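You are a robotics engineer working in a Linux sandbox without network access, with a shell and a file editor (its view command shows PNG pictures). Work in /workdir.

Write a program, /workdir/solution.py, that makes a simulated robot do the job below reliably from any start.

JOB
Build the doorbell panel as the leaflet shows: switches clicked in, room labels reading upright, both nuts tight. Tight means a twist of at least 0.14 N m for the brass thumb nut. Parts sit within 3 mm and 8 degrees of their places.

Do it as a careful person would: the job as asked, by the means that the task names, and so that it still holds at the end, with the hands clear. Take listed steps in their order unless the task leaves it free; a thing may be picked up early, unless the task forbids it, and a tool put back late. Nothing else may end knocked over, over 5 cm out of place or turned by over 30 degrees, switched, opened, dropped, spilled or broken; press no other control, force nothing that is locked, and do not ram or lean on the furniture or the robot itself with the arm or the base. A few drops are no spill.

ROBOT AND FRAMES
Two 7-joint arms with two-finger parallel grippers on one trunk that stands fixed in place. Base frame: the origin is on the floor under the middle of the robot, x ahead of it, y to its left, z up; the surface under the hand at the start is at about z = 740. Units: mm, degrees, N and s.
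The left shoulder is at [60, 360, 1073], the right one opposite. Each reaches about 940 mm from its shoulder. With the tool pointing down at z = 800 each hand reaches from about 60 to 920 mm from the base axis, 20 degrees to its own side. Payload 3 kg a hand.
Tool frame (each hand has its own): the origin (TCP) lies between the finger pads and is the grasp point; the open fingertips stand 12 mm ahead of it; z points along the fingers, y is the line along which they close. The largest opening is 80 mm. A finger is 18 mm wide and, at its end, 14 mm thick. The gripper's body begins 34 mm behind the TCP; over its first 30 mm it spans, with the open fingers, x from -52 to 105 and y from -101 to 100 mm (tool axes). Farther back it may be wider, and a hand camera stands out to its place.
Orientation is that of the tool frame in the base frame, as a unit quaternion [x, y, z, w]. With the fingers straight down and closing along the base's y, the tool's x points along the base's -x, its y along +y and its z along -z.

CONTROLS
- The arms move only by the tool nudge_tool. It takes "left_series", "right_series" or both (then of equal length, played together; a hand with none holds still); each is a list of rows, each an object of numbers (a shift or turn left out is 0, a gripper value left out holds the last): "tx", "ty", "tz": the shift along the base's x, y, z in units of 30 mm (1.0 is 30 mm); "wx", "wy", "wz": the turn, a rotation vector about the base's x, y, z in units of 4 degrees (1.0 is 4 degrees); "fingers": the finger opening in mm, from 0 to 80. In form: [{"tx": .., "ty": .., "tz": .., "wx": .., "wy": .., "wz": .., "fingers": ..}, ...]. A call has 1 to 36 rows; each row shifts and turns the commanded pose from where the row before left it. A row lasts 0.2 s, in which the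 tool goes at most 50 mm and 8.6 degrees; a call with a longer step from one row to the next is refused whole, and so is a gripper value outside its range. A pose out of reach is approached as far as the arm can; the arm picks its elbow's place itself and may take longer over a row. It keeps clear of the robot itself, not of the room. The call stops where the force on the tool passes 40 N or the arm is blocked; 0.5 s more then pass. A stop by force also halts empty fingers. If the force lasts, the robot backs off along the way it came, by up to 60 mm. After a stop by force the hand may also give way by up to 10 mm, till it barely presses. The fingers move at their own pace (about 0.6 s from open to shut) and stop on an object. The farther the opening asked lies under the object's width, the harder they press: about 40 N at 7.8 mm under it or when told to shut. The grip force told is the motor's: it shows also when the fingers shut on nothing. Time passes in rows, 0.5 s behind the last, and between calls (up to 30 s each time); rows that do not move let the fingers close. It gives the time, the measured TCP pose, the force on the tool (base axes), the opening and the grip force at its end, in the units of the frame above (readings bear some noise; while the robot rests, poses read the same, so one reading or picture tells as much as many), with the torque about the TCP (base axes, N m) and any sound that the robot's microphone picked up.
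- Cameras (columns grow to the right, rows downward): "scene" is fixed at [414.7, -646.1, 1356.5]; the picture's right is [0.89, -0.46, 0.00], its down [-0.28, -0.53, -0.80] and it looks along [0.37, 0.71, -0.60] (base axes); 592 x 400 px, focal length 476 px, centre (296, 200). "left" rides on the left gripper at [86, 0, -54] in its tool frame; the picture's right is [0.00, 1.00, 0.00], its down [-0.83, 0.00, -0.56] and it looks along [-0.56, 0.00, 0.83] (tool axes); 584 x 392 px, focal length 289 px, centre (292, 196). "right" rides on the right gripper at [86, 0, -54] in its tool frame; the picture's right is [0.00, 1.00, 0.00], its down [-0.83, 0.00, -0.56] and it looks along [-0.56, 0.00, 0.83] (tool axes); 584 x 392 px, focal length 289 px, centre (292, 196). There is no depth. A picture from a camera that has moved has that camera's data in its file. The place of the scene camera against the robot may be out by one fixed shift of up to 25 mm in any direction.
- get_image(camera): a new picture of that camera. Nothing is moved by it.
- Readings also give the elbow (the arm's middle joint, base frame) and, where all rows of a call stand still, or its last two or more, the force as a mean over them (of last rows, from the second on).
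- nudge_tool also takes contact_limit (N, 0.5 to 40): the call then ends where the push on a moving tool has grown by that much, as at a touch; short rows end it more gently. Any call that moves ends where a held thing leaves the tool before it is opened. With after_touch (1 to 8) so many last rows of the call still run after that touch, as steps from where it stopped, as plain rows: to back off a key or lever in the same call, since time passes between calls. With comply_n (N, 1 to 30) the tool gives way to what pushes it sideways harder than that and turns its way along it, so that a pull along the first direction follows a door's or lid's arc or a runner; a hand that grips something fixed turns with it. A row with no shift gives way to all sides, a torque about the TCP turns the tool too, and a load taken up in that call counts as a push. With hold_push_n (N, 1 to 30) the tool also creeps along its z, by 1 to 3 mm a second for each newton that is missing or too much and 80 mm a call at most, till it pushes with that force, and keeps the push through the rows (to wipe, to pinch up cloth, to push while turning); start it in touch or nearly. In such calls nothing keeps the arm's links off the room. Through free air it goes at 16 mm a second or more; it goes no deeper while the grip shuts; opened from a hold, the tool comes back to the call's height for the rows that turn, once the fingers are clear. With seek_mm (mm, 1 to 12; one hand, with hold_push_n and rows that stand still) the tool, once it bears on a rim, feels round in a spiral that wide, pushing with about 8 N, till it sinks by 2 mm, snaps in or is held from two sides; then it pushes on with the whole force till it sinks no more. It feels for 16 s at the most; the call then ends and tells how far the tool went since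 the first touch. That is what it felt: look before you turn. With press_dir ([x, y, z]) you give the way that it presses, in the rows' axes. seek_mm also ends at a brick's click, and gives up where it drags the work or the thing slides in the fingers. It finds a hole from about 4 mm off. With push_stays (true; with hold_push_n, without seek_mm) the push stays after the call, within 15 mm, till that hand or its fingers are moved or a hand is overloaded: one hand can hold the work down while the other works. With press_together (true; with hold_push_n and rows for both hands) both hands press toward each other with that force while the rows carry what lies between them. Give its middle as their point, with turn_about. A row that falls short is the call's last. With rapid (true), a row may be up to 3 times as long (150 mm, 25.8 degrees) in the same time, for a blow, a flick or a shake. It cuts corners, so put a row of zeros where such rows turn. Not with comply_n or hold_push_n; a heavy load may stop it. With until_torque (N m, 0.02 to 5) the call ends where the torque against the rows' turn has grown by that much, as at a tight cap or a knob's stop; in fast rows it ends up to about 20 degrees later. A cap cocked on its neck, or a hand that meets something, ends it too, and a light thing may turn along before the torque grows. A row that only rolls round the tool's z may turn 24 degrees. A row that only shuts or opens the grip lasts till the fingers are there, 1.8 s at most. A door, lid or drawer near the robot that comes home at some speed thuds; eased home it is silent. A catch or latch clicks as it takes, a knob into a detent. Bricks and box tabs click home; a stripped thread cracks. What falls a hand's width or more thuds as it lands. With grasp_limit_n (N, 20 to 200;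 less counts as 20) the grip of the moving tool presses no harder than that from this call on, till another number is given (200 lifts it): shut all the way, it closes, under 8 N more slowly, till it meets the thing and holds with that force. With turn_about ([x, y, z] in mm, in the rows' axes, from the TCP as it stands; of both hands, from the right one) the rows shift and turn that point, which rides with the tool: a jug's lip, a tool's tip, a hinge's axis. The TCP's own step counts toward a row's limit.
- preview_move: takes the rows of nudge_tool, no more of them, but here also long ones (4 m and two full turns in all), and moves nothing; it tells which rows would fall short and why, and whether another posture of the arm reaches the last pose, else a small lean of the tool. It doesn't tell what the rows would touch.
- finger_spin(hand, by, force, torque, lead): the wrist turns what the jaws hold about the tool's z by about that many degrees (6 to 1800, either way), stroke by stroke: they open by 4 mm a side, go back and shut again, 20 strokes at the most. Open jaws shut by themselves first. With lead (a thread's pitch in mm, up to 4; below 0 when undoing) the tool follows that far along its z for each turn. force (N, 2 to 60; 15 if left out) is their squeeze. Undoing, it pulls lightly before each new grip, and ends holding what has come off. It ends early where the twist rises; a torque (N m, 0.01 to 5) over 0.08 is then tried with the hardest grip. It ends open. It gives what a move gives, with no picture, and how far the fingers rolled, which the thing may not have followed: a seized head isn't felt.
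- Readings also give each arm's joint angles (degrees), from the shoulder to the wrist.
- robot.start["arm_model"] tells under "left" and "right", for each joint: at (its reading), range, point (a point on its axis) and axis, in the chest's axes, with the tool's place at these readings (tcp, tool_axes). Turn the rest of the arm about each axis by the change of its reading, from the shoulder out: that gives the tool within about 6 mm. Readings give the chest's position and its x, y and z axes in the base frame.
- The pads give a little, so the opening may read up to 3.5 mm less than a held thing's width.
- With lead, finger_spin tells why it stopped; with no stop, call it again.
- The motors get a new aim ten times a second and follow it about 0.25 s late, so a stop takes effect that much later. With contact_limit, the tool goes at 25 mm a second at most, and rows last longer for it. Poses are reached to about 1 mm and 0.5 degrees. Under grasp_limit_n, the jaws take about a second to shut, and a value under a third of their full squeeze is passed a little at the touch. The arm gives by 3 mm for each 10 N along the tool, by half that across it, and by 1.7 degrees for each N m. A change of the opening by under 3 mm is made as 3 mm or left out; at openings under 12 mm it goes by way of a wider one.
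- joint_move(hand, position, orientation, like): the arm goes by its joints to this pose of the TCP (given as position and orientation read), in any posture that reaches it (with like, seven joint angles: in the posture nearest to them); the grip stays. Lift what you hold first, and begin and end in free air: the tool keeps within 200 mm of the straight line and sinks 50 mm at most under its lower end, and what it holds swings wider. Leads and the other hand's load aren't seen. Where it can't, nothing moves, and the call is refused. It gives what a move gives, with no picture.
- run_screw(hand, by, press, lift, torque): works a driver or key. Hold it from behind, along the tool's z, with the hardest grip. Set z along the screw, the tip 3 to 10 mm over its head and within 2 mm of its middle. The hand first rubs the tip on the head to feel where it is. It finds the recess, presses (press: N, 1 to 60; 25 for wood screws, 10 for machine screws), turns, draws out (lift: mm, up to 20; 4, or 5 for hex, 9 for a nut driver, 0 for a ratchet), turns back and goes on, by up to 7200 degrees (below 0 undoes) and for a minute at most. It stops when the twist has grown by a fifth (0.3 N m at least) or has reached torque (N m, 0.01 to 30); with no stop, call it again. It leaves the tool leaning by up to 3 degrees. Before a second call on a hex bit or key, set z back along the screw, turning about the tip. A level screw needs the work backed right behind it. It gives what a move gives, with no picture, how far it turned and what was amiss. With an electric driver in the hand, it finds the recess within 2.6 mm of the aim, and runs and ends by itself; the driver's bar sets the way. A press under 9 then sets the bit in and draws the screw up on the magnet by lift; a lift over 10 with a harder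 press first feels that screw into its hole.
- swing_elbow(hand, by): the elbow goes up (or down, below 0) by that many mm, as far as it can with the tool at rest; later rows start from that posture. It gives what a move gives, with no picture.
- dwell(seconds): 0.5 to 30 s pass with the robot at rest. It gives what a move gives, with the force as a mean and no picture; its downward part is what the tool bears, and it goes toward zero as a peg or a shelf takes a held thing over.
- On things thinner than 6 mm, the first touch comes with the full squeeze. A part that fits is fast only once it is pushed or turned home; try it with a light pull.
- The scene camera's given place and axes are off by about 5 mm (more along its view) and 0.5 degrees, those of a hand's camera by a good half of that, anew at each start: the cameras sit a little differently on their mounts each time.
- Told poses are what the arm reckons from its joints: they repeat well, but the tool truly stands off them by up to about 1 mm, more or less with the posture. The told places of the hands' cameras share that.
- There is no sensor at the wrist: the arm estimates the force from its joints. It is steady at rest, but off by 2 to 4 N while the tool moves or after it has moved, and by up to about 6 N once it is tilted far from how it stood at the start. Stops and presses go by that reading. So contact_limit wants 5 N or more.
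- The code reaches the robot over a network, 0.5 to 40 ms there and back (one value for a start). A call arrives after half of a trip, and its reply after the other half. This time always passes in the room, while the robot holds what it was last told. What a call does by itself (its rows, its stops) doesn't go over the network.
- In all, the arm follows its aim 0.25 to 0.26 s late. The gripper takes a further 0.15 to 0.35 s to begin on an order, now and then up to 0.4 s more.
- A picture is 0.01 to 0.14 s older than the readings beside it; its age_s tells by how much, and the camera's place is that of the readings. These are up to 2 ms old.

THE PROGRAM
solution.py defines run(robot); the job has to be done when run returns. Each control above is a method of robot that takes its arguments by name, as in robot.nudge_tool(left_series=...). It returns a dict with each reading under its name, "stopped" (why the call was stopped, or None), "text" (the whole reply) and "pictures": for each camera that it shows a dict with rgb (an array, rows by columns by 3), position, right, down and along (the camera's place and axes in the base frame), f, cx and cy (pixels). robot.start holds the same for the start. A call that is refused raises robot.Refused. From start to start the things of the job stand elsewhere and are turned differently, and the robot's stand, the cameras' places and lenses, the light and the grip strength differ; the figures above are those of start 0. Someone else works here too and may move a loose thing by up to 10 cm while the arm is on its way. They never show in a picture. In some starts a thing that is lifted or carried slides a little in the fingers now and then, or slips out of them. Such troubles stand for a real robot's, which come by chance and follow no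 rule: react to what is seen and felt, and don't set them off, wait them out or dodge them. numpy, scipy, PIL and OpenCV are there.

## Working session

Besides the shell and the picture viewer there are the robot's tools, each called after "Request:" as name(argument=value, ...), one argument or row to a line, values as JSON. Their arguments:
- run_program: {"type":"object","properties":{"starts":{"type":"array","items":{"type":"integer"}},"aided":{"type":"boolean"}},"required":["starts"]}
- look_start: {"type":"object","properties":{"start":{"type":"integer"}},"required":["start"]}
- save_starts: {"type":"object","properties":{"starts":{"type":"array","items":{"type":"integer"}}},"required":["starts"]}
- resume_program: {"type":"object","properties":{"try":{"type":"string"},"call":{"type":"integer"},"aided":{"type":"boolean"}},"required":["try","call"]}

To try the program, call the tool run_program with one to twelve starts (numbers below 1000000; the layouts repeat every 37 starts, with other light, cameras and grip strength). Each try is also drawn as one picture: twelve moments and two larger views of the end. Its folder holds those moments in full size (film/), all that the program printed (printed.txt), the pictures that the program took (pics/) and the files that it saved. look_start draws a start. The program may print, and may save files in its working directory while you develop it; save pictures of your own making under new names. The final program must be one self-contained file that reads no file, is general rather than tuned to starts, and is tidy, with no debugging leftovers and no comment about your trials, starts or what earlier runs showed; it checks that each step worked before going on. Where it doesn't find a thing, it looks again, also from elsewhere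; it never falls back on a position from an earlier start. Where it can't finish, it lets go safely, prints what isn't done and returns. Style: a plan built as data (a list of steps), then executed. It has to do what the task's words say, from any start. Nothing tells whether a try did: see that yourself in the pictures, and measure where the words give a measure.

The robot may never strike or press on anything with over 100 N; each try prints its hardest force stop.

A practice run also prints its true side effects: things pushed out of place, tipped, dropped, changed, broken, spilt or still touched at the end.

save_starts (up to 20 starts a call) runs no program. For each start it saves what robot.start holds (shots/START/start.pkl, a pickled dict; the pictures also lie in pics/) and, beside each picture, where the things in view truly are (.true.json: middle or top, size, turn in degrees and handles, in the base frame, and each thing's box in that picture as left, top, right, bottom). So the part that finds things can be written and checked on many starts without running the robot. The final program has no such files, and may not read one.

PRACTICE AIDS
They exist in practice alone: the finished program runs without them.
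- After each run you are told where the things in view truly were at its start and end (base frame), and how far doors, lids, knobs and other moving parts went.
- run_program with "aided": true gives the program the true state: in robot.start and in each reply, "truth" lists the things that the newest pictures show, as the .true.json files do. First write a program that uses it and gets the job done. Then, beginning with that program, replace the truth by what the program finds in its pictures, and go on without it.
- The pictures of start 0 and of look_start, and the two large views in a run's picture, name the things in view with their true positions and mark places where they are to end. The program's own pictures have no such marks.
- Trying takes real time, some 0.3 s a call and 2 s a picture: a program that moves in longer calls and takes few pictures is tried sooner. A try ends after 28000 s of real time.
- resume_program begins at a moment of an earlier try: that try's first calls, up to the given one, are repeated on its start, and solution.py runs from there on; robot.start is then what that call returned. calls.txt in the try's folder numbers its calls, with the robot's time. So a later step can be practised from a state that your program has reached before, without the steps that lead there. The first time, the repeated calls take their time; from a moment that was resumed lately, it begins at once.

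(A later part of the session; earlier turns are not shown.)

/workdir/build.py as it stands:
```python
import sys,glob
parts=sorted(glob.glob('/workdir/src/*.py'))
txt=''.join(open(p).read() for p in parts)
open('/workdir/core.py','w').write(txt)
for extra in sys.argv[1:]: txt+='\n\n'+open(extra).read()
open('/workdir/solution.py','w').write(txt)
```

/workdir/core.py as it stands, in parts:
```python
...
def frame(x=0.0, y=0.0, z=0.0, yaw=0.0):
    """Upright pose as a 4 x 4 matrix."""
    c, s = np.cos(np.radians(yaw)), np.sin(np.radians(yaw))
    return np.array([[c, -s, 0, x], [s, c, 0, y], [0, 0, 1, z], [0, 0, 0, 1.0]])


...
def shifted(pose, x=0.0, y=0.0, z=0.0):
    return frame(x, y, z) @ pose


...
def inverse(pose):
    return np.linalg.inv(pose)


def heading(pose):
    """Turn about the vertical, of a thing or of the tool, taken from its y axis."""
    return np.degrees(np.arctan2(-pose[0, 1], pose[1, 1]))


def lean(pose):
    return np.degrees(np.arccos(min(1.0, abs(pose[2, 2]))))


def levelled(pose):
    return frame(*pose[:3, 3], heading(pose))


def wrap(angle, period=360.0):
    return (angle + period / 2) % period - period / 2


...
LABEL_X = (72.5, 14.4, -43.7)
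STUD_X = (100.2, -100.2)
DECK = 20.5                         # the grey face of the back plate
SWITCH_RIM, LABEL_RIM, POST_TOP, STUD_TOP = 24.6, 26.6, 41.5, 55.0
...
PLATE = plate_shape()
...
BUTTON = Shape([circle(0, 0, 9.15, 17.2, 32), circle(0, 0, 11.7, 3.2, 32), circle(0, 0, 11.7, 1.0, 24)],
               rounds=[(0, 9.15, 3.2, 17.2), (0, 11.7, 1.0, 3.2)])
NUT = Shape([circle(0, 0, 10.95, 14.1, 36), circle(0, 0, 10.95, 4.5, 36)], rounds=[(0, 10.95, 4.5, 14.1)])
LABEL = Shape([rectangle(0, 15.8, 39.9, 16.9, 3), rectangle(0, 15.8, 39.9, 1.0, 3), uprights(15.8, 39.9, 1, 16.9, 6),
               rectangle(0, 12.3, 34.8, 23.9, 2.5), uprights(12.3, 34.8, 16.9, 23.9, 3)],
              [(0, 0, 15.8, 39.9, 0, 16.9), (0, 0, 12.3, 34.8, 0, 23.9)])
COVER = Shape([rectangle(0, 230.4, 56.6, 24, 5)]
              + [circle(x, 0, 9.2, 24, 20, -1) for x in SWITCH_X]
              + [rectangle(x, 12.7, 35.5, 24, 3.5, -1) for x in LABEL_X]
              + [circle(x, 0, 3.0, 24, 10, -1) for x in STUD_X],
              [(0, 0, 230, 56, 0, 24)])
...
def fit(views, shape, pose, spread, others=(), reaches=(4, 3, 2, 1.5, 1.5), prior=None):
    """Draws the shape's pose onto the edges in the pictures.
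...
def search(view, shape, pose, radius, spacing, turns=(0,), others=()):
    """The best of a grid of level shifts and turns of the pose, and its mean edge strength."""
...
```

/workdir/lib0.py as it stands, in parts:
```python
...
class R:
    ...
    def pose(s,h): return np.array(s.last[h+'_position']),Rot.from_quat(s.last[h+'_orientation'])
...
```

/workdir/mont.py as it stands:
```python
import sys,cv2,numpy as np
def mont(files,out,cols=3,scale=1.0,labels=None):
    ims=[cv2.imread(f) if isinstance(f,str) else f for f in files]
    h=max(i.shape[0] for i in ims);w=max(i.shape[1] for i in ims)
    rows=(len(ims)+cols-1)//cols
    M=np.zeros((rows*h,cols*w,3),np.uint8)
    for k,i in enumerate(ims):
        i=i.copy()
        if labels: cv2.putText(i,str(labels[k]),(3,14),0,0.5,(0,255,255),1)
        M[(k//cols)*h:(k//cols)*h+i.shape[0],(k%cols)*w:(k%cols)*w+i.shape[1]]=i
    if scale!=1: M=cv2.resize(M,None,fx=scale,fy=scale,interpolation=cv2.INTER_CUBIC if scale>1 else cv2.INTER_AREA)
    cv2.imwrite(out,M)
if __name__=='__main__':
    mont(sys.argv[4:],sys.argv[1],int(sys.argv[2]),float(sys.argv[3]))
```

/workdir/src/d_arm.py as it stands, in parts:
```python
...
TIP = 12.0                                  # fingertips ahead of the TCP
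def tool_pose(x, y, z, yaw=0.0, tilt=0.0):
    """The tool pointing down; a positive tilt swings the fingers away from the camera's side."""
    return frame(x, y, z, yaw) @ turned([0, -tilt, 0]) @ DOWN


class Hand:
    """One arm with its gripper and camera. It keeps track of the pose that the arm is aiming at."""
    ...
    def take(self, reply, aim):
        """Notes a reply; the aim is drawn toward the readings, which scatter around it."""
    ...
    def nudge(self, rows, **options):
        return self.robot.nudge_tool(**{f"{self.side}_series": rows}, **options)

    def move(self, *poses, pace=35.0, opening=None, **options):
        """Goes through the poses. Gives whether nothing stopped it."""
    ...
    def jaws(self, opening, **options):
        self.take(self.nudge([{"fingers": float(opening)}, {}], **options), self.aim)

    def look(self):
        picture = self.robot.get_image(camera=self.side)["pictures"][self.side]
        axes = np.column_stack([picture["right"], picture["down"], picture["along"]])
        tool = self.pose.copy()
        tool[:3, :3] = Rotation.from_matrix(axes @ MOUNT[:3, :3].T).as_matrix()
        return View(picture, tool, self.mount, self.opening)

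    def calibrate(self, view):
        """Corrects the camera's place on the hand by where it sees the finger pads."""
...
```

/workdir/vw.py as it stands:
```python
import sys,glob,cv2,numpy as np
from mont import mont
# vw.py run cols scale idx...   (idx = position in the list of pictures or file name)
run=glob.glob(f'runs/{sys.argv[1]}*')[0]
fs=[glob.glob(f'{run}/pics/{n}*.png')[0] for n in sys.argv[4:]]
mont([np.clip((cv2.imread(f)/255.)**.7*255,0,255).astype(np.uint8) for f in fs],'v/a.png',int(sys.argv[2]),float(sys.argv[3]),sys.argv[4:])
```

```bash
cd /workdir && cat > exp2.py <<'E'
np.set_printoptions(suppress=True,linewidth=200)
def show(T): return ' '.join(f'{v:.2f}' for v in np.r_[T[:3,3],heading(T),lean(T)])
FLAT=(5,5,2,.05,.05,5)
RS=(5,5,2,.05,.05,.05)
def locate(h,shape,guess,others=(),r=3,turns=(0,),spread=FLAT):
    v=h.look(); p,sc=search(v,shape,guess,r,1,turns,others); p,sh=fit([v],shape,p,spread,others)
    print('fit',show(p),round(sc,2),round(sh,2)); return p,v
def pick(h,shape,guess,tipz,yaw,op,force=200,spread=FLAT,tilt=0,up=825):
    x,y,z=guess[:3,3]
    h.move(tool_pose(x,y,830,yaw,tilt),opening=min(80,op+10))
    h.move(tool_pose(x,y,z+tipz+TIP+25,yaw,tilt))
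    p,v=locate(h,shape,guess,spread=spread)
    yaw=yaw+wrap(heading(p)-yaw,90) if shape not in(NUT,BUTTON) else yaw
    x,y=p[:2,3]
    h.move(tool_pose(x,y,z+tipz+TIP+20,yaw,tilt),tool_pose(x,y,z+tipz+TIP,yaw,tilt),pace=10,opening=op)
    p,v=locate(h,shape,p,r=0,spread=spread)
    print('pre inhand',show(inverse(v.tool)@p))
    h.jaws(0,grasp_limit_n=force)
    p,v=locate(h,shape,p,r=0,spread=(1,1,.1,.05,.05,.3))
    inh=inverse(v.tool)@p; print('inhand',show(inh))
    h.move(shifted(h.aim,z=up-h.aim[2,3]))
    p,v=locate(h,shape,h.pose@inh,r=0,spread=(1,1,.3,.05,.3,.3)); inh2=inverse(v.tool)@p; print('inhand',show(inh2))
    return inh
def align(h,shape,inh,plate,seat,above,others=(),spread=(.5,.5,.2,.05,.05,.2),off=(0,0),refit=True):
    for k in range(2):
        goal=plate@seat
        if shape in(NUT,BUTTON): goal=frame(*goal[:3,3],heading(plate))
        t=shifted(goal@inverse(inh),off[0],off[1],above)
        h.move(*([shifted(t,z=h.aim[2,3]-t[2,3])] if k==0 else []),t)
        v=h.look()
        p,sh=fit([v],shape,v.tool@inh,spread); inh2=inverse(v.tool)@p
        oth=[(shape,p)]+[(s,plate@q) for s,q in others]
        sh2=0
        if refit:
            plate,sc=search(v,PLATE,plate,3,1,(-1,0,1),oth)
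            plate,sh2=fit([v],PLATE,plate,FLAT,oth)
        print('held',show(inh2),round(sh,2),'plate',show(plate),round(sh2,2),'rel',show(inverse(plate@seat)@p))
    return plate
def run(robot):
    L,R=Hand(robot,'left'),Hand(robot,'right')
    for h in(L,R): h.calibrate(h.look())
    plate=frame(721,-75,740,-2)
    R.move(tool_pose(677,-73,830,-2),opening=66)
    plate,v=locate(R,PLATE,plate)
    g=levelled(plate);g[2,3]=740;g=g@tool_pose(LABEL_X[2],0,DECK+3+TIP)
    R.move(g,pace=10); R.jaws(0,grasp_limit_n=30)
    R.move(shifted(g,-55),pace=10); R.jaws(66); R.move(shifted(g,-55,0,60))
    plate,v=locate(R,PLATE,shifted(plate,-55),r=6)
    inh=pick(R,LABEL,frame(661,-224,744,7),9,7,60)
    seat=frame(LABEL_X[1],0,DECK)
    plate=align(R,LABEL,inh,plate,seat,9)
    z0=(plate@seat@inverse(inh))[2,3];print('seated z',z0)
    R.move(shifted(R.aim,z=-13),pace=1,contact_limit=6); R.look()
    R.take(R.nudge([{}]*5,hold_push_n=12,seek_mm=2),None); R.look()
    R.jaws(52); R.move(shifted(R.aim,z=25))
    p,v=locate(R,LABEL,plate@seat,r=1); plate,sh=fit([v],PLATE,plate,FLAT,[(LABEL,p)]); print('rel',show(inverse(plate)@p))
    R.move(plate@tool_pose(0,0,90))
    plate,v=locate(R,PLATE,plate,[(LABEL,p)])
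    inh=pick(R,COVER,frame(741,-301,744,7),11,7,74,up=840)
    seat=frame(0,0,DECK)
    plate=align(R,COVER,inh,plate,seat,38,refit=False)
    z0=(plate@seat@inverse(inh))[2,3];print('seated z',z0)
    R.move(shifted(R.aim,z=-22),pace=3,contact_limit=6); R.look()
    R.move(shifted(R.aim,z=z0-4-R.aim[2,3]),pace=1,contact_limit=6); R.look()
    R.take(R.nudge([{}]*5,hold_push_n=12,seek_mm=2),None); R.look()
    R.jaws(74); R.move(shifted(R.aim,z=35))
    p,v=locate(R,COVER,plate@seat,r=1); print('rel',show(inverse(plate)@p))
    R.move(shifted(R.aim,z=50),tool_pose(560,-350,950))
    L.move(tool_pose(760,160,850))
    p,v=locate(L,NUT,frame(841,87,744),spread=RS)
    inh=pick(L,NUT,frame(841,87,744),3,-19,44,25,RS,tilt=14,up=780)
    t=frame(740,130,744)@inverse(inh);t[2,3]=744+15
    L.move(shifted(t,z=20),shifted(t,z=3)); L.move(t,pace=1,contact_limit=6); L.jaws(44);L.move(shifted(t,z=40))
    inh=pick(L,NUT,frame(740,130,744),3,0,44,25,RS)
    L.move(plate@tool_pose(-100,0,110))
    v=L.look(); cov,sc=search(v,COVER,plate@frame(0,0,DECK),3,1); cov,sh=fit([v],COVER,cov,FLAT,[(NUT,v.tool@inh)]); print('cover',show(cov),sh)
    plate=cov@frame(0,0,-DECK)
    seat=frame(STUD_X[1],0,STUD_TOP)
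    plate=align(L,NUT,inh,plate,seat,4,refit=False)
    z0=(plate@seat@inverse(inh))[2,3];print('stud top z',z0)
    L.move(shifted(L.aim,z=-14),pace=1,contact_limit=5); L.look()
E
python3 build.py exp2.py devwrap.py
```

```text
(no output)
```

Request:
run_program(
  starts=[0],
  aided=true,
)

```text
start 0: the program ran to its end; ended at 96 s after 87 calls; force stops 0; side effects: bells nut1 is still touched; picture: runs/009_start0/film.png
truly, at the start (base frame, mm): bell back plate middle [721.0, -75.0, 768.0], turned -92.0 degrees; bell button middle [649.0, 283.0, 749.0], turned -17.0 degrees; red room label middle [731.0, -215.0, 756.0], turned -83.0 degrees; bell button middle [764.0, 124.0, 753.0], turned 92.0 degrees; yellow room label middle [661.0, -224.0, 756.0], turned -83.0 degrees; bell button middle [766.0, 66.0, 753.0], turned 92.0 degrees; blue room label middle [800.0, -207.0, 756.0], turned -83.0 degrees; bell cover middle [741.0, -301.0, 756.0], turned -83.0 degrees; bell switch middle [805.0, 300.0, 750.0], turned 94.0 degrees; bell switch middle [689.0, 122.0, 754.0], turned -88.0 degrees; bell switch middle [691.0, 64.0, 754.0], turned -88.0 degrees; brass thumb nut middle [838.0, 167.0, 752.0], turned 92.0 degrees; brass thumb nut middle [841.0, 87.0, 752.0], turned 92.0 degrees; teal cover tray middle [737.0, -265.0, 746.0], turned -83.0 degrees; teal switch tray middle [764.0, 124.0, 746.0], turned -88.0 degrees
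truly, at the end (base frame, mm): bell back plate middle [667.0, -75.0, 768.0], turned -93.0 degrees; red room label middle [651.0, -233.0, 756.0], turned -85.0 degrees; bell button middle [764.0, 124.0, 753.0], turned 92.0 degrees; yellow room label middle [681.0, -76.0, 773.0], turned -93.0 degrees; bell button middle [766.0, 66.0, 753.0], turned 92.0 degrees; blue room label middle [800.0, -207.0, 756.0], turned -83.0 degrees; bell cover middle [666.0, -75.0, 773.0], turned -93.0 degrees; bell switch middle [689.0, 122.0, 754.0], turned -88.0 degrees; bell switch middle [691.0, 64.0, 754.0], turned -88.0 degrees; brass thumb nut middle [568.0, -71.0, 804.0], turned 90.0 degrees; teal cover tray middle [737.0, -265.0, 746.0], turned -83.0 degrees; teal switch tray middle [764.0, 124.0, 746.0], turned -88.0 degrees
  #59 t73.9 nudge l [841.6, 86.9, 784.2] F[0.2, 0.7, 0.1] w54.0 g0.0 j4 53  
fit 841.83 86.72 743.47 0.00 0.00 0.78 0.62
   #61 t75.2 nudge l [842.0, 86.7, 758.7] F[0.1, -0.7, 0.8] w44.1 g0.1 j4 49  
fit 841.86 86.89 744.27 -0.00 0.00 0.57 0.73
pre inhand 3.69 0.22 13.95 -18.47 14.05
   #63 t77.3 nudge l [842.0, 86.9, 758.7] F[0.0, -1.1, 0.9] w21.1 g23.3 j4 49 {'grasp_limit_n': 25} 
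fit 841.72 86.94 744.28 -0.00 0.00 0.52 0.83
inhand 3.78 0.02 13.92 -18.47 14.09
   #65 t78.1 nudge l [841.4, 86.6, 778.5] F[-0.3, 0.2, -0.9] w21.1 g23.0 j4 52  
fit 841.46 86.79 764.06 0.02 0.25 0.45 0.81
inhand 3.48 0.29 14.02 -18.46 14.19
   #67 t79.7 nudge l [740.2, 129.7, 762.5] F[-1.5, -0.5, -0.4] w21.1 g23.2 j4 95  
   #68 t81.0 nudge l [740.4, 129.2, 759.4] F[-1.9, -0.1, -0.8] w21.1 g23.3 j4 94 {'contact_limit': 6} 
   #69 t82.3 nudge l [740.4, 129.2, 759.4] F[-1.8, -0.1, -0.3] w44.1 g0.1 j4 94  
   #70 t83.2 nudge l [740.1, 129.4, 798.4] F[0.5, 0.1, -1.1] w44.1 g0.0 j4 97  
   #71 t84.5 nudge l [739.3, 129.5, 829.8] F[-0.2, -1.1, 0.4] w54.1 g0.0 j4 84  
   #72 t85.4 nudge l [740.5, 130.6, 783.8] F[-0.3, 1.7, 0.0] w54.1 g0.1 j4 83  
fit 738.02 129.84 747.22 -0.00 0.00 0.81 0.77
   #74 t86.6 nudge l [738.3, 129.3, 759.0] F[-0.3, -1.4, 0.6] w44.1 g0.1 j4 82  
fit 737.07 129.79 746.90 0.00 0.00 0.67 0.65
pre inhand 1.25 0.43 12.10 0.12 0.30
   #76 t88.6 nudge l [738.1, 129.6, 758.6] F[-0.1, -1.4, -1.2] w21.5 g22.2 j4 82 {'grasp_limit_n': 25} 
fit 737.35 129.44 746.91 -0.00 0.00 0.78 0.62
inhand 0.73 -0.16 11.69 0.07 0.10
   #78 t89.5 nudge l [738.0, 129.5, 824.5] F[-1.2, 0.7, -0.8] w21.5 g23.4 j4 85  
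fit 736.61 129.89 812.70 0.05 0.11 0.68 0.51
inhand 1.38 0.40 11.80 0.03 0.16
   #80 t91.7 nudge l [567.0, -71.5, 851.9] F[-1.5, 0.4, -2.2] w21.5 g23.2 j4 100  
cover 666.24 -75.17 762.19 -2.82 0.21 0.89171974522293
   #82 t92.9 nudge l [567.1, -70.3, 813.4] F[0.4, -1.2, -0.1] w21.5 g23.4 j4 100  
held 0.75 -0.01 11.72 0.07 0.10 0.49 plate 666.32 -75.17 741.69 -2.82 0.21 0 rel 0.40 -0.04 5.36 -0.06 0.21
   #84 t93.6 nudge l [567.2, -70.1, 812.0] F[0.5, -0.4, -0.2] w21.5 g22.9 j4 100  
held 0.65 0.12 11.70 0.07 0.10 0.67 plate 666.32 -75.17 741.69 -2.82 0.21 0 rel 0.57 0.31 3.99 -0.06 0.16
stud top z 808.0058386705488
   #86 t95.6 nudge l [566.9, -71.1, 809.7] F[-0.3, -0.5, 1.1] w21.5 g23.1 j4 100 {'contact_limit': 5} stopped in row 7 (left hand): the force on the tool changed by as much as was asked; the commanded pose now lies on the row's line, as far along as the tool got
```

```bash
cd /workdir && cat runs/009_start0/printed.txt | cut -c1-300 | head -72; ls runs/009_start0/pics | grep png | tr '\n' ' '
```

```text
   #3 t2.8 nudge r [677.3, -73.5, 830.1] F[-0.4, -0.7, -0.5] w65.9 g0.1 j4 96  
fit 721.41 -75.43 742.98 -1.93 0.07 0.45 0.92
   #5 t4.6 nudge r [677.5, -74.4, 775.8] F[-0.2, -0.8, 0.0] w65.9 g0.0 j4 94  
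   #6 t6.5 nudge r [677.4, -74.5, 775.7] F[-0.2, -0.4, -0.2] w46.4 g28.2 j4 94 {'grasp_limit_n': 30} 
   #7 t8.9 nudge r [622.3, -74.5, 775.3] F[0.5, 0.1, -0.9] w46.4 g27.8 j4 107  
   #8 t11.0 nudge r [623.1, -74.3, 775.8] F[0.1, 0.1, 0.9] w66.3 g0.1 j4 107  
   #9 t11.9 nudge r [622.1, -73.7, 835.2] F[0.1, -1.1, -0.8] w66.3 g0.0 j4 109  
fit 668.44 -75.74 742.41 -2.21 0.12 0.73 0.94
   #11 t13.5 nudge r [661.0, -223.9, 830.2] F[0.1, 1.1, 0.8] w70.3 g0.0 j4 113  
   #12 t14.5 nudge r [660.8, -224.2, 790.4] F[-1.7, -0.2, 0.6] w70.3 g0.0 j4 112  
fit 660.82 -224.07 746.97 7.61 0.00 0.68 0.8
   #14 t15.6 nudge r [660.6, -224.0, 764.3] F[-0.3, -0.2, 1.6] w60.2 g0.2 j4 110  
fit 660.42 -224.05 747.09 6.61 0.00 0.71 0.77
pre inhand 0.24 -0.01 17.21 0.90 0.20
   #16 t17.0 nudge r [660.8, -223.8, 765.2] F[0.2, 0.4, 0.5] w39.1 g39.3 j4 111 {'grasp_limit_n': 200} 
fit 660.60 -223.86 747.09 6.66 0.01 0.64 0.74
inhand 0.27 -0.00 18.11 0.87 0.21
   #18 t18.0 nudge r [660.8, -224.2, 824.8] F[-0.1, -0.3, -0.6] w39.1 g39.6 j4 112  
fit 660.57 -224.24 806.54 6.53 0.13 0.66 0.6
inhand 0.26 0.01 18.26 0.98 0.26
   #20 t19.7 nudge r [682.8, -75.5, 791.3] F[-0.6, 1.1, 0.7] w39.1 g39.5 j4 94  
held 0.49 0.03 18.11 0.86 0.21 0.56 plate 668.19 -75.41 742.27 -2.16 0.15 0.84 rel -0.10 0.43 10.38 0.26 0.04
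   #22 t20.6 nudge r [682.8, -75.6, 789.7] F[0.0, 0.5, 0.2] w39.1 g40.5 j4 94  
held 0.33 0.05 18.04 0.86 0.21 0.61 plate 668.18 -75.45 741.90 -2.11 0.18 0.81 rel 0.05 0.37 9.22 0.20 0.18
seated z 780.5463549057331
   #24 t22.3 nudge r [683.2, -75.3, 788.1] F[-0.5, -0.1, 1.1] w39.1 g40.1 j4 94 {'contact_limit': 6} stopped in row 6 (right hand): the force on the tool changed by as much as was asked; the commanded pose now lies on the row's line, as far along as the tool got
   #26 t26.5 nudge r [680.4, -76.1, 782.1] F[-1.1, 0.1, 1.4] w39.1 g39.3 j4 94 {'hold_push_n': 12, 'seek_mm': 2} the right tool went since the first touch: [-3.1, -0.6, -6.0] | stopped in row 5 (right hand): it sank and bears again, or is held from two sides; the commanded pose is now the measured o
   #28 t27.8 nudge r [680.4, -76.0, 782.0] F[-1.1, -0.1, 1.4] w52.1 g0.0 j4 94  
   #29 t28.6 nudge r [680.2, -76.1, 806.3] F[0.6, 0.0, 0.2] w52.1 g0.2 j4 95  
fit 680.88 -75.94 763.74 -1.40 0.18 0.63 0.77
rel 13.77 0.10 21.63 0.85 0.05
   #31 t29.4 nudge r [666.9, -75.6, 832.2] F[0.1, 0.9, 0.5] w52.1 g0.0 j4 99  
fit 666.96 -75.97 742.26 -2.20 0.24 0.71 0.93
   #33 t31.4 nudge r [741.3, -300.1, 830.2] F[0.1, 1.1, 0.8] w80.0 g0.1 j4 95  
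   #34 t32.3 nudge r [742.0, -301.5, 792.4] F[0.5, -0.8, 0.6] w80.0 g0.1 j4 94  
fit 740.70 -301.08 746.51 6.39 0.02 0.65 0.83
   #36 t33.5 nudge r [741.5, -300.8, 767.6] F[-0.1, -1.2, 0.8] w73.9 g0.1 j4 93  
fit 740.67 -301.08 746.45 6.29 0.04 0.86 0.62
pre inhand 0.85 -0.22 21.15 0.05 0.11
   #38 t35.3 nudge r [741.2, -300.8, 767.1] F[0.8, -1.2, 0.3] w55.9 g39.8 j4 93 {'grasp_limit_n': 200} 
fit 740.57 -301.01 746.44 6.68 0.07 0.87 0.6
inhand 0.65 -0.17 20.66 -0.32 0.10
   #40 t36.5 nudge r [740.5, -300.6, 840.0] F[0.0, 0.1, -2.8] w55.9 g39.8 j4 95  
fit 739.89 -300.70 819.38 6.52 0.37 0.63 0.61
inhand 0.58 -0.07 20.62 -0.18 0.47
   #42 t38.7 nudge r [667.4, -75.3, 822.0] F[-0.4, 0.1, -0.6] w55.9 g40.4 j4 99  
held 0.66 -0.12 20.77 -0.33 0.12 0.51 plate 666.96 -75.97 742.26 -2.20 0.24 0 rel 0.12 0.59 38.47 0.32 0.16
   #44 t39.4 nudge r [667.5, -75.6, 821.2] F[0.2, 0.4, -1.6] w55.9 g39.8 j4 98  
held 0.62 -0.15 20.85 -0.09 0.14 0.54 plate 666.96 -75.97 742.26 -2.20 0.24 0 rel 0.21 0.23 37.59 0.02 0.09
seated z 783.4183700370971
   #46 t41.6 nudge r [667.9, -75.9, 799.0] F[0.0, 0.1, -0.6] w55.9 g40.0 j4 98 {'contact_limit': 6} 
   #48 t46.0 nudge r [667.7, -75.5, 783.9] F[-0.8, -1.5, 0.9] w55.9 g39.6 j4 97 {'contact_limit': 6} stopped in row 19 (right hand): the force on the tool changed by as much as was asked; the commanded pose now lies on the row's line, as far along as the tool got
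   #50 t63.1 nudge r [667.1, -75.3, 782.1] F[-1.4, -6.7, 8.8] w55.9 g40.1 j4 98 {'hold_push_n': 12, 'seek_mm': 2} the right tool went since the first touch: [-0.7, 0.2, -2.0]
   #52 t64.9 nudge r [667.1, -75.3, 782.1] F[-0.6, -0.8, 0.5] w73.9 g0.1 j4 98  
   #53 t65.8 nudge r [665.7, -72.9, 813.5] F[-0.7, -0.2, -0.3] w73.9 g0.0 j4 98  
fit 666.81 -75.61 763.41 -2.97 0.26 0.83 0.87
rel -0.07 0.35 21.16 -0.77 0.01
   #55 t69.3 nudge r [560.9, -349.6, 949.2] F[-0.9, 0.0, 1.0] w73.9 g0.1 j4 136  
   #56 t71.6 nudge l [759.8, 159.7, 850.2] F[-1.6, 0.0, 1.3] w80.0 g0.1 j4 81  
fit 840.97 86.31 745.27 -0.00 0.00 0.78 0.87
   #58 t73.0 nudge l [840.7, 87.2, 830.4] F[0.3, 0.1, 1.3] w54.0 g0.1 j4 57  
   #59 t73.9 nudge l [841.6, 86.9, 784.2] F[0.2, 0.7, 0.1] w54.0 g0.0 j4 53  
fit 841.83 86.72 743.47 0.00 0.00 0.78 0.62
   #61 t75.2 nudge l [842.0, 86.7, 758.7] F[0.1, -0.7, 0.8] w44.1 g0.1 j4 49  
fit 841.86 86.89 744.27 -0.00 0.00 0.57 0.73
pre inhand 3.69 0.22 13.95 -18.47 14.05
   #63 t77.3 nudge l [842.0, 86.9, 758.7] F[0.0, -1.1, 0.9] w21.1 g23.3 j4 49 {'grasp_limit_n': 25} 
fit 841.72 86.94 744.28 -0.00 0.00 0.52 0.83
inhand 3.78 0.02 13.92 -18.47 14.09
   #65 t78.1 nudge l [841.4, 86.6, 778.5] F[-0.3, 0.2, -0.9] w21.1 g23.0 j4 52  
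fit 841.46 86.79 764.06 0.02 0.25 0.45 0.81
inhand 3.48 0.29 14.02 -18.46 14.19
000_left.png 000_right.png 000_scene.png 001_left.png 002_right.png 004_right.png 012_right.png 015_right.png 017_right.png 020_right.png 022_right.png 024_right.png 026_right.png 029_right.png 031_right.png 035_right.png 037_right.png 040_right.png 043_right.png 045_right.png 047_right.png 050_right.png 052_right.png 054_right.png 057_right.png 060_right.png 063_right.png 067_left.png 070_left.png 073_left.png 075_left.png 077_left.png 085_left.png 088_left.png 090_left.png 092_left.png 095_left.png 097_left.png 099_left.png 101_left.png 
```

```bash
cd /workdir && python3 vw.py 009 3 1.0 020 026 029 035 037 043 052 054 057 063 075 090 095 099 101
```

```text
(no output)
```

View /workdir/v/a.png

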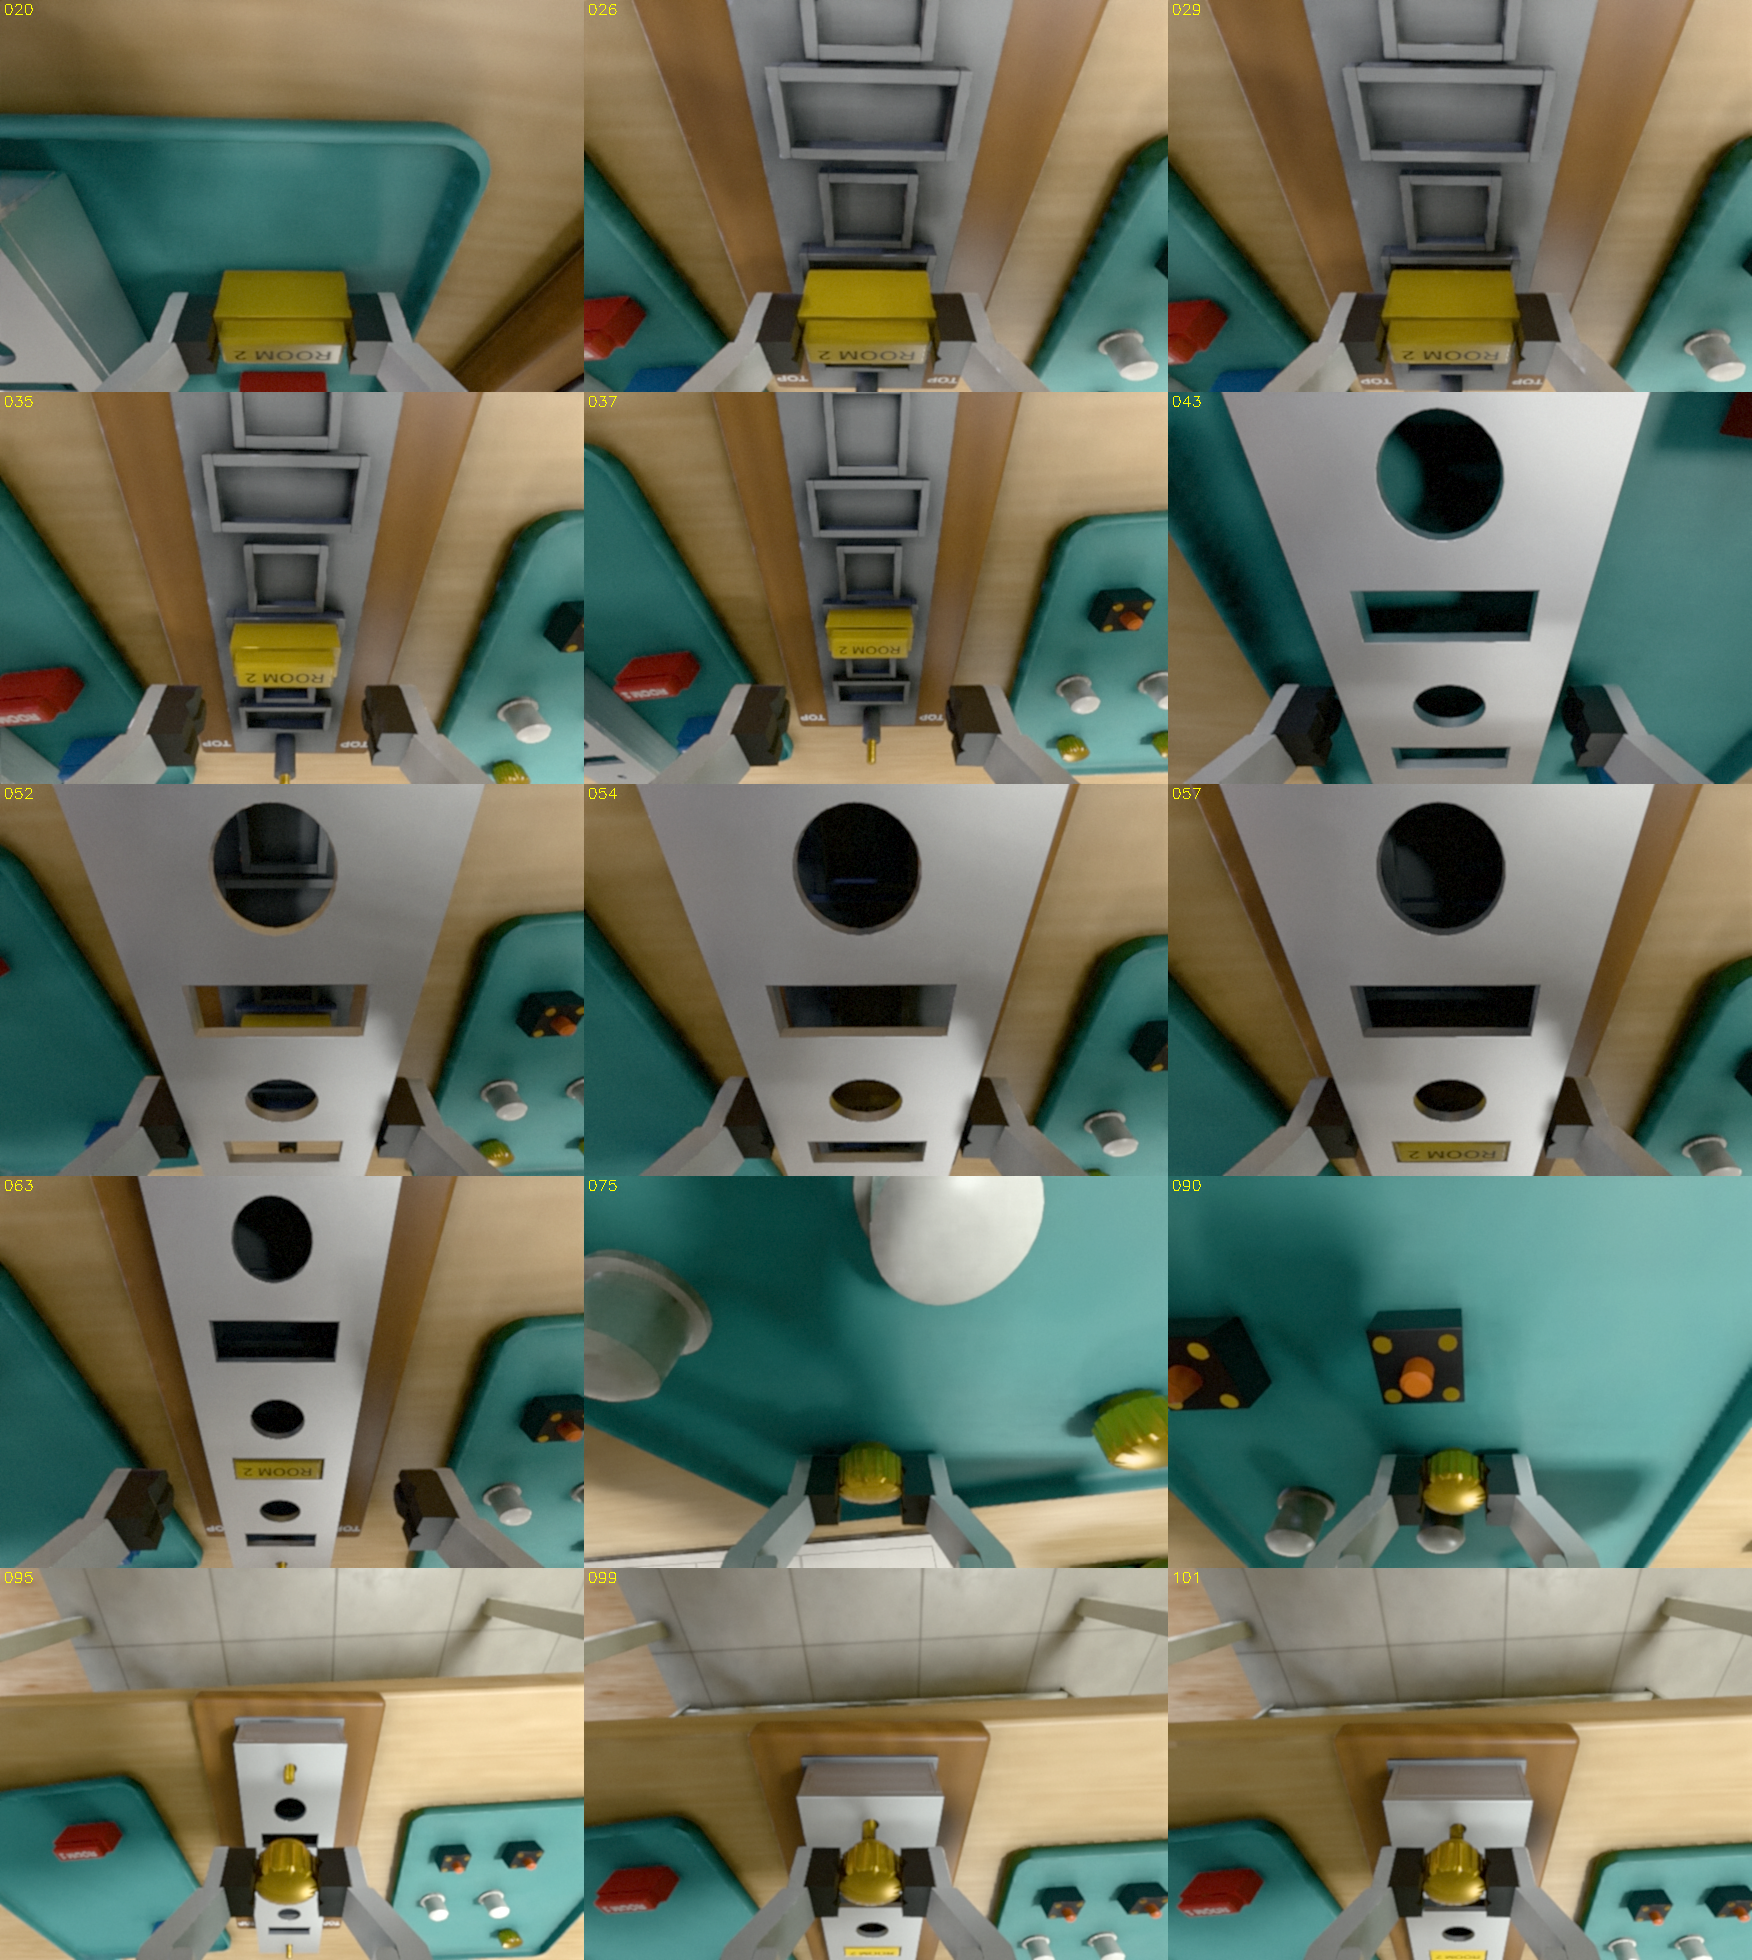

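```bash
cd /workdir && tail -5 runs/009_start0/calls.txt; cat > exp3.py <<'E'
def run(robot):
    L=Hand(robot,'left')
    L.take(L.nudge([{}]*5,hold_push_n=6),None); L.look()
    for k in range(6):
        r=robot.finger_spin(hand='left',by=360,force=15,torque=0.2,lead=1.0); L.take(r,None); L.look()
        print(r['text'][:50], [k for k in r if not k.startswith(('left','right'))], r['stopped'])
        if r['stopped']: break
    L.move(shifted(L.aim,z=25)); L.look()
E
python3 build.py exp3.py devwrap.py
```

```text
83 92.9 s get_image
84 93.6 s nudge_tool
85 93.6 s get_image
86 95.6 s nudge_tool
87 95.7 s get_image
```

Request:
resume_program(
  try="009_start0",
  call=87,
  aided=true,
)

```text
start 0: the program ran to its end; ended at 257 s after 16 calls; force stops 0; side effects: none; picture: runs/010_start0/film.png
truly, at the start (base frame, mm): bell back plate middle [721.0, -75.0, 768.0], turned -92.0 degrees; bell button middle [649.0, 283.0, 749.0], turned -17.0 degrees; red room label middle [731.0, -215.0, 756.0], turned -83.0 degrees; bell button middle [764.0, 124.0, 753.0], turned 92.0 degrees; yellow room label middle [661.0, -224.0, 756.0], turned -83.0 degrees; bell button middle [766.0, 66.0, 753.0], turned 92.0 degrees; blue room label middle [800.0, -207.0, 756.0], turned -83.0 degrees; bell cover middle [741.0, -301.0, 756.0], turned -83.0 degrees; bell switch middle [805.0, 300.0, 750.0], turned 94.0 degrees; bell switch middle [689.0, 122.0, 754.0], turned -88.0 degrees; bell switch middle [691.0, 64.0, 754.0], turned -88.0 degrees; brass thumb nut middle [838.0, 167.0, 752.0], turned 92.0 degrees; brass thumb nut middle [841.0, 87.0, 752.0], turned 92.0 degrees; teal cover tray middle [737.0, -265.0, 746.0], turned -83.0 degrees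; teal switch tray middle [764.0, 124.0, 746.0], turned -88.0 degrees
truly, at the end (base frame, mm): bell back plate middle [665.0, -73.0, 768.0], turned -93.0 degrees; red room label middle [651.0, -233.0, 756.0], turned -85.0 degrees; yellow room label middle [679.0, -74.0, 773.0], turned -93.0 degrees; blue room label middle [800.0, -207.0, 756.0], turned -83.0 degrees; bell cover middle [665.0, -73.0, 773.0], turned -94.0 degrees; brass thumb nut middle [565.0, -67.0, 793.0], turned 102.0 degrees; teal cover tray middle [737.0, -265.0, 746.0], turned -83.0 degrees; teal switch tray middle [764.0, 124.0, 746.0], turned -88.0 degrees
   #1 t97.2 nudge l [567.2, -70.6, 805.2] F[-0.3, -1.1, 2.8] w21.3 g22.9 j4 100 {'hold_push_n': 6} 
   #3 t116.4 finge l [566.9, -69.9, 805.2] F[-1.6, 1.0, -0.1] w34.4 g0.1 j4 98 {'hand': 'left', 'by': 360, 'force': 15, 'torque': 0.2, 'lead': 1.0} fingers rolled: 360.0 | strokes: 3
clock: 116.4
left_position: [566.9, -69.9, 805.2]
 ['stopped', 'text', 'clock', 'chest position', 'chest axes', 'fingers rolled', 'strokes', 'truth', 'pictures'] None
   #5 t144.5 finge l [567.1, -69.6, 805.2] F[-1.7, 1.1, -1.1] w34.2 g0.1 j4 97 {'hand': 'left', 'by': 360, 'force': 15, 'torque': 0.2, 'lead': 1.0} fingers rolled: 360.0 | strokes: 3
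clock: 144.5
left_position: [567.1, -69.6, 805.2]
 ['stopped', 'text', 'clock', 'chest position', 'chest axes', 'fingers rolled', 'strokes', 'truth', 'pictures'] None
   #7 t172.9 finge l [566.6, -69.3, 805.6] F[-0.7, -1.1, -0.3] w33.8 g0.0 j4 98 {'hand': 'left', 'by': 360, 'force': 15, 'torque': 0.2, 'lead': 1.0} fingers rolled: 360.0 | strokes: 3
clock: 172.9
left_position: [566.6, -69.3, 805.6]
 ['stopped', 'text', 'clock', 'chest position', 'chest axes', 'fingers rolled', 'strokes', 'truth', 'pictures'] None
   #9 t201.0 finge l [567.1, -68.5, 806.0] F[-0.6, 0.1, -0.8] w33.8 g0.0 j4 98 {'hand': 'left', 'by': 360, 'force': 15, 'torque': 0.2, 'lead': 1.0} fingers rolled: 360.0 | strokes: 3
clock: 201.0
left_position: [567.1, -68.5, 806.0]
 ['stopped', 'text', 'clock', 'chest position', 'chest axes', 'fingers rolled', 'strokes', 'truth', 'pictures'] None
   #11 t229.1 finge l [564.5, -67.9, 805.8] F[-1.4, -1.6, -0.6] w32.9 g0.1 j4 98 {'hand': 'left', 'by': 360, 'force': 15, 'torque': 0.2, 'lead': 1.0} fingers rolled: 360.0 | strokes: 3
clock: 229.1
left_position: [564.5, -67.9, 805.8]
 ['stopped', 'text', 'clock', 'chest position', 'chest axes', 'fingers rolled', 'strokes', 'truth', 'pictures'] None
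   #13 t256.6 finge l [564.5, -67.5, 806.2] F[0.7, -0.9, -0.2] w32.9 g0.1 j4 98 {'hand': 'left', 'by': 360, 'force': 15, 'torque': 0.2, 'lead': 1.0} fingers rolled: 360.0 | strokes: 3
clock: 256.6
left_position: [564.5, -67.5, 806.2]
 ['stopped', 'text', 'clock', 'chest position', 'chest axes', 'fingers rolled', 'strokes', 'truth', 'pictures'] None
   #15 t257.4 nudge l [564.9, -67.4, 830.4] F[0.7, -0.6, 0.4] w32.9 g0.1 j4 99
```

```bash
cd /workdir && ls runs/010_start0/pics | grep png | tr '\n' ' '; python3 - <<'E'
import glob,cv2,numpy as np
from mont import mont
fs=sorted(glob.glob('/workdir/runs/010_start0/pics/*left.png'))
mont([np.clip((cv2.imread(f)[170:392,170:414]/255.)**.7*255,0,255).astype(np.uint8) for f in fs],'/workdir/v/a.png',3,2.2,[f[-12:] for f in fs])
E
```

```text
102_left.png 105_left.png 108_left.png 111_left.png 114_left.png 117_left.png 120_left.png 123_left.png 125_left.png 
```

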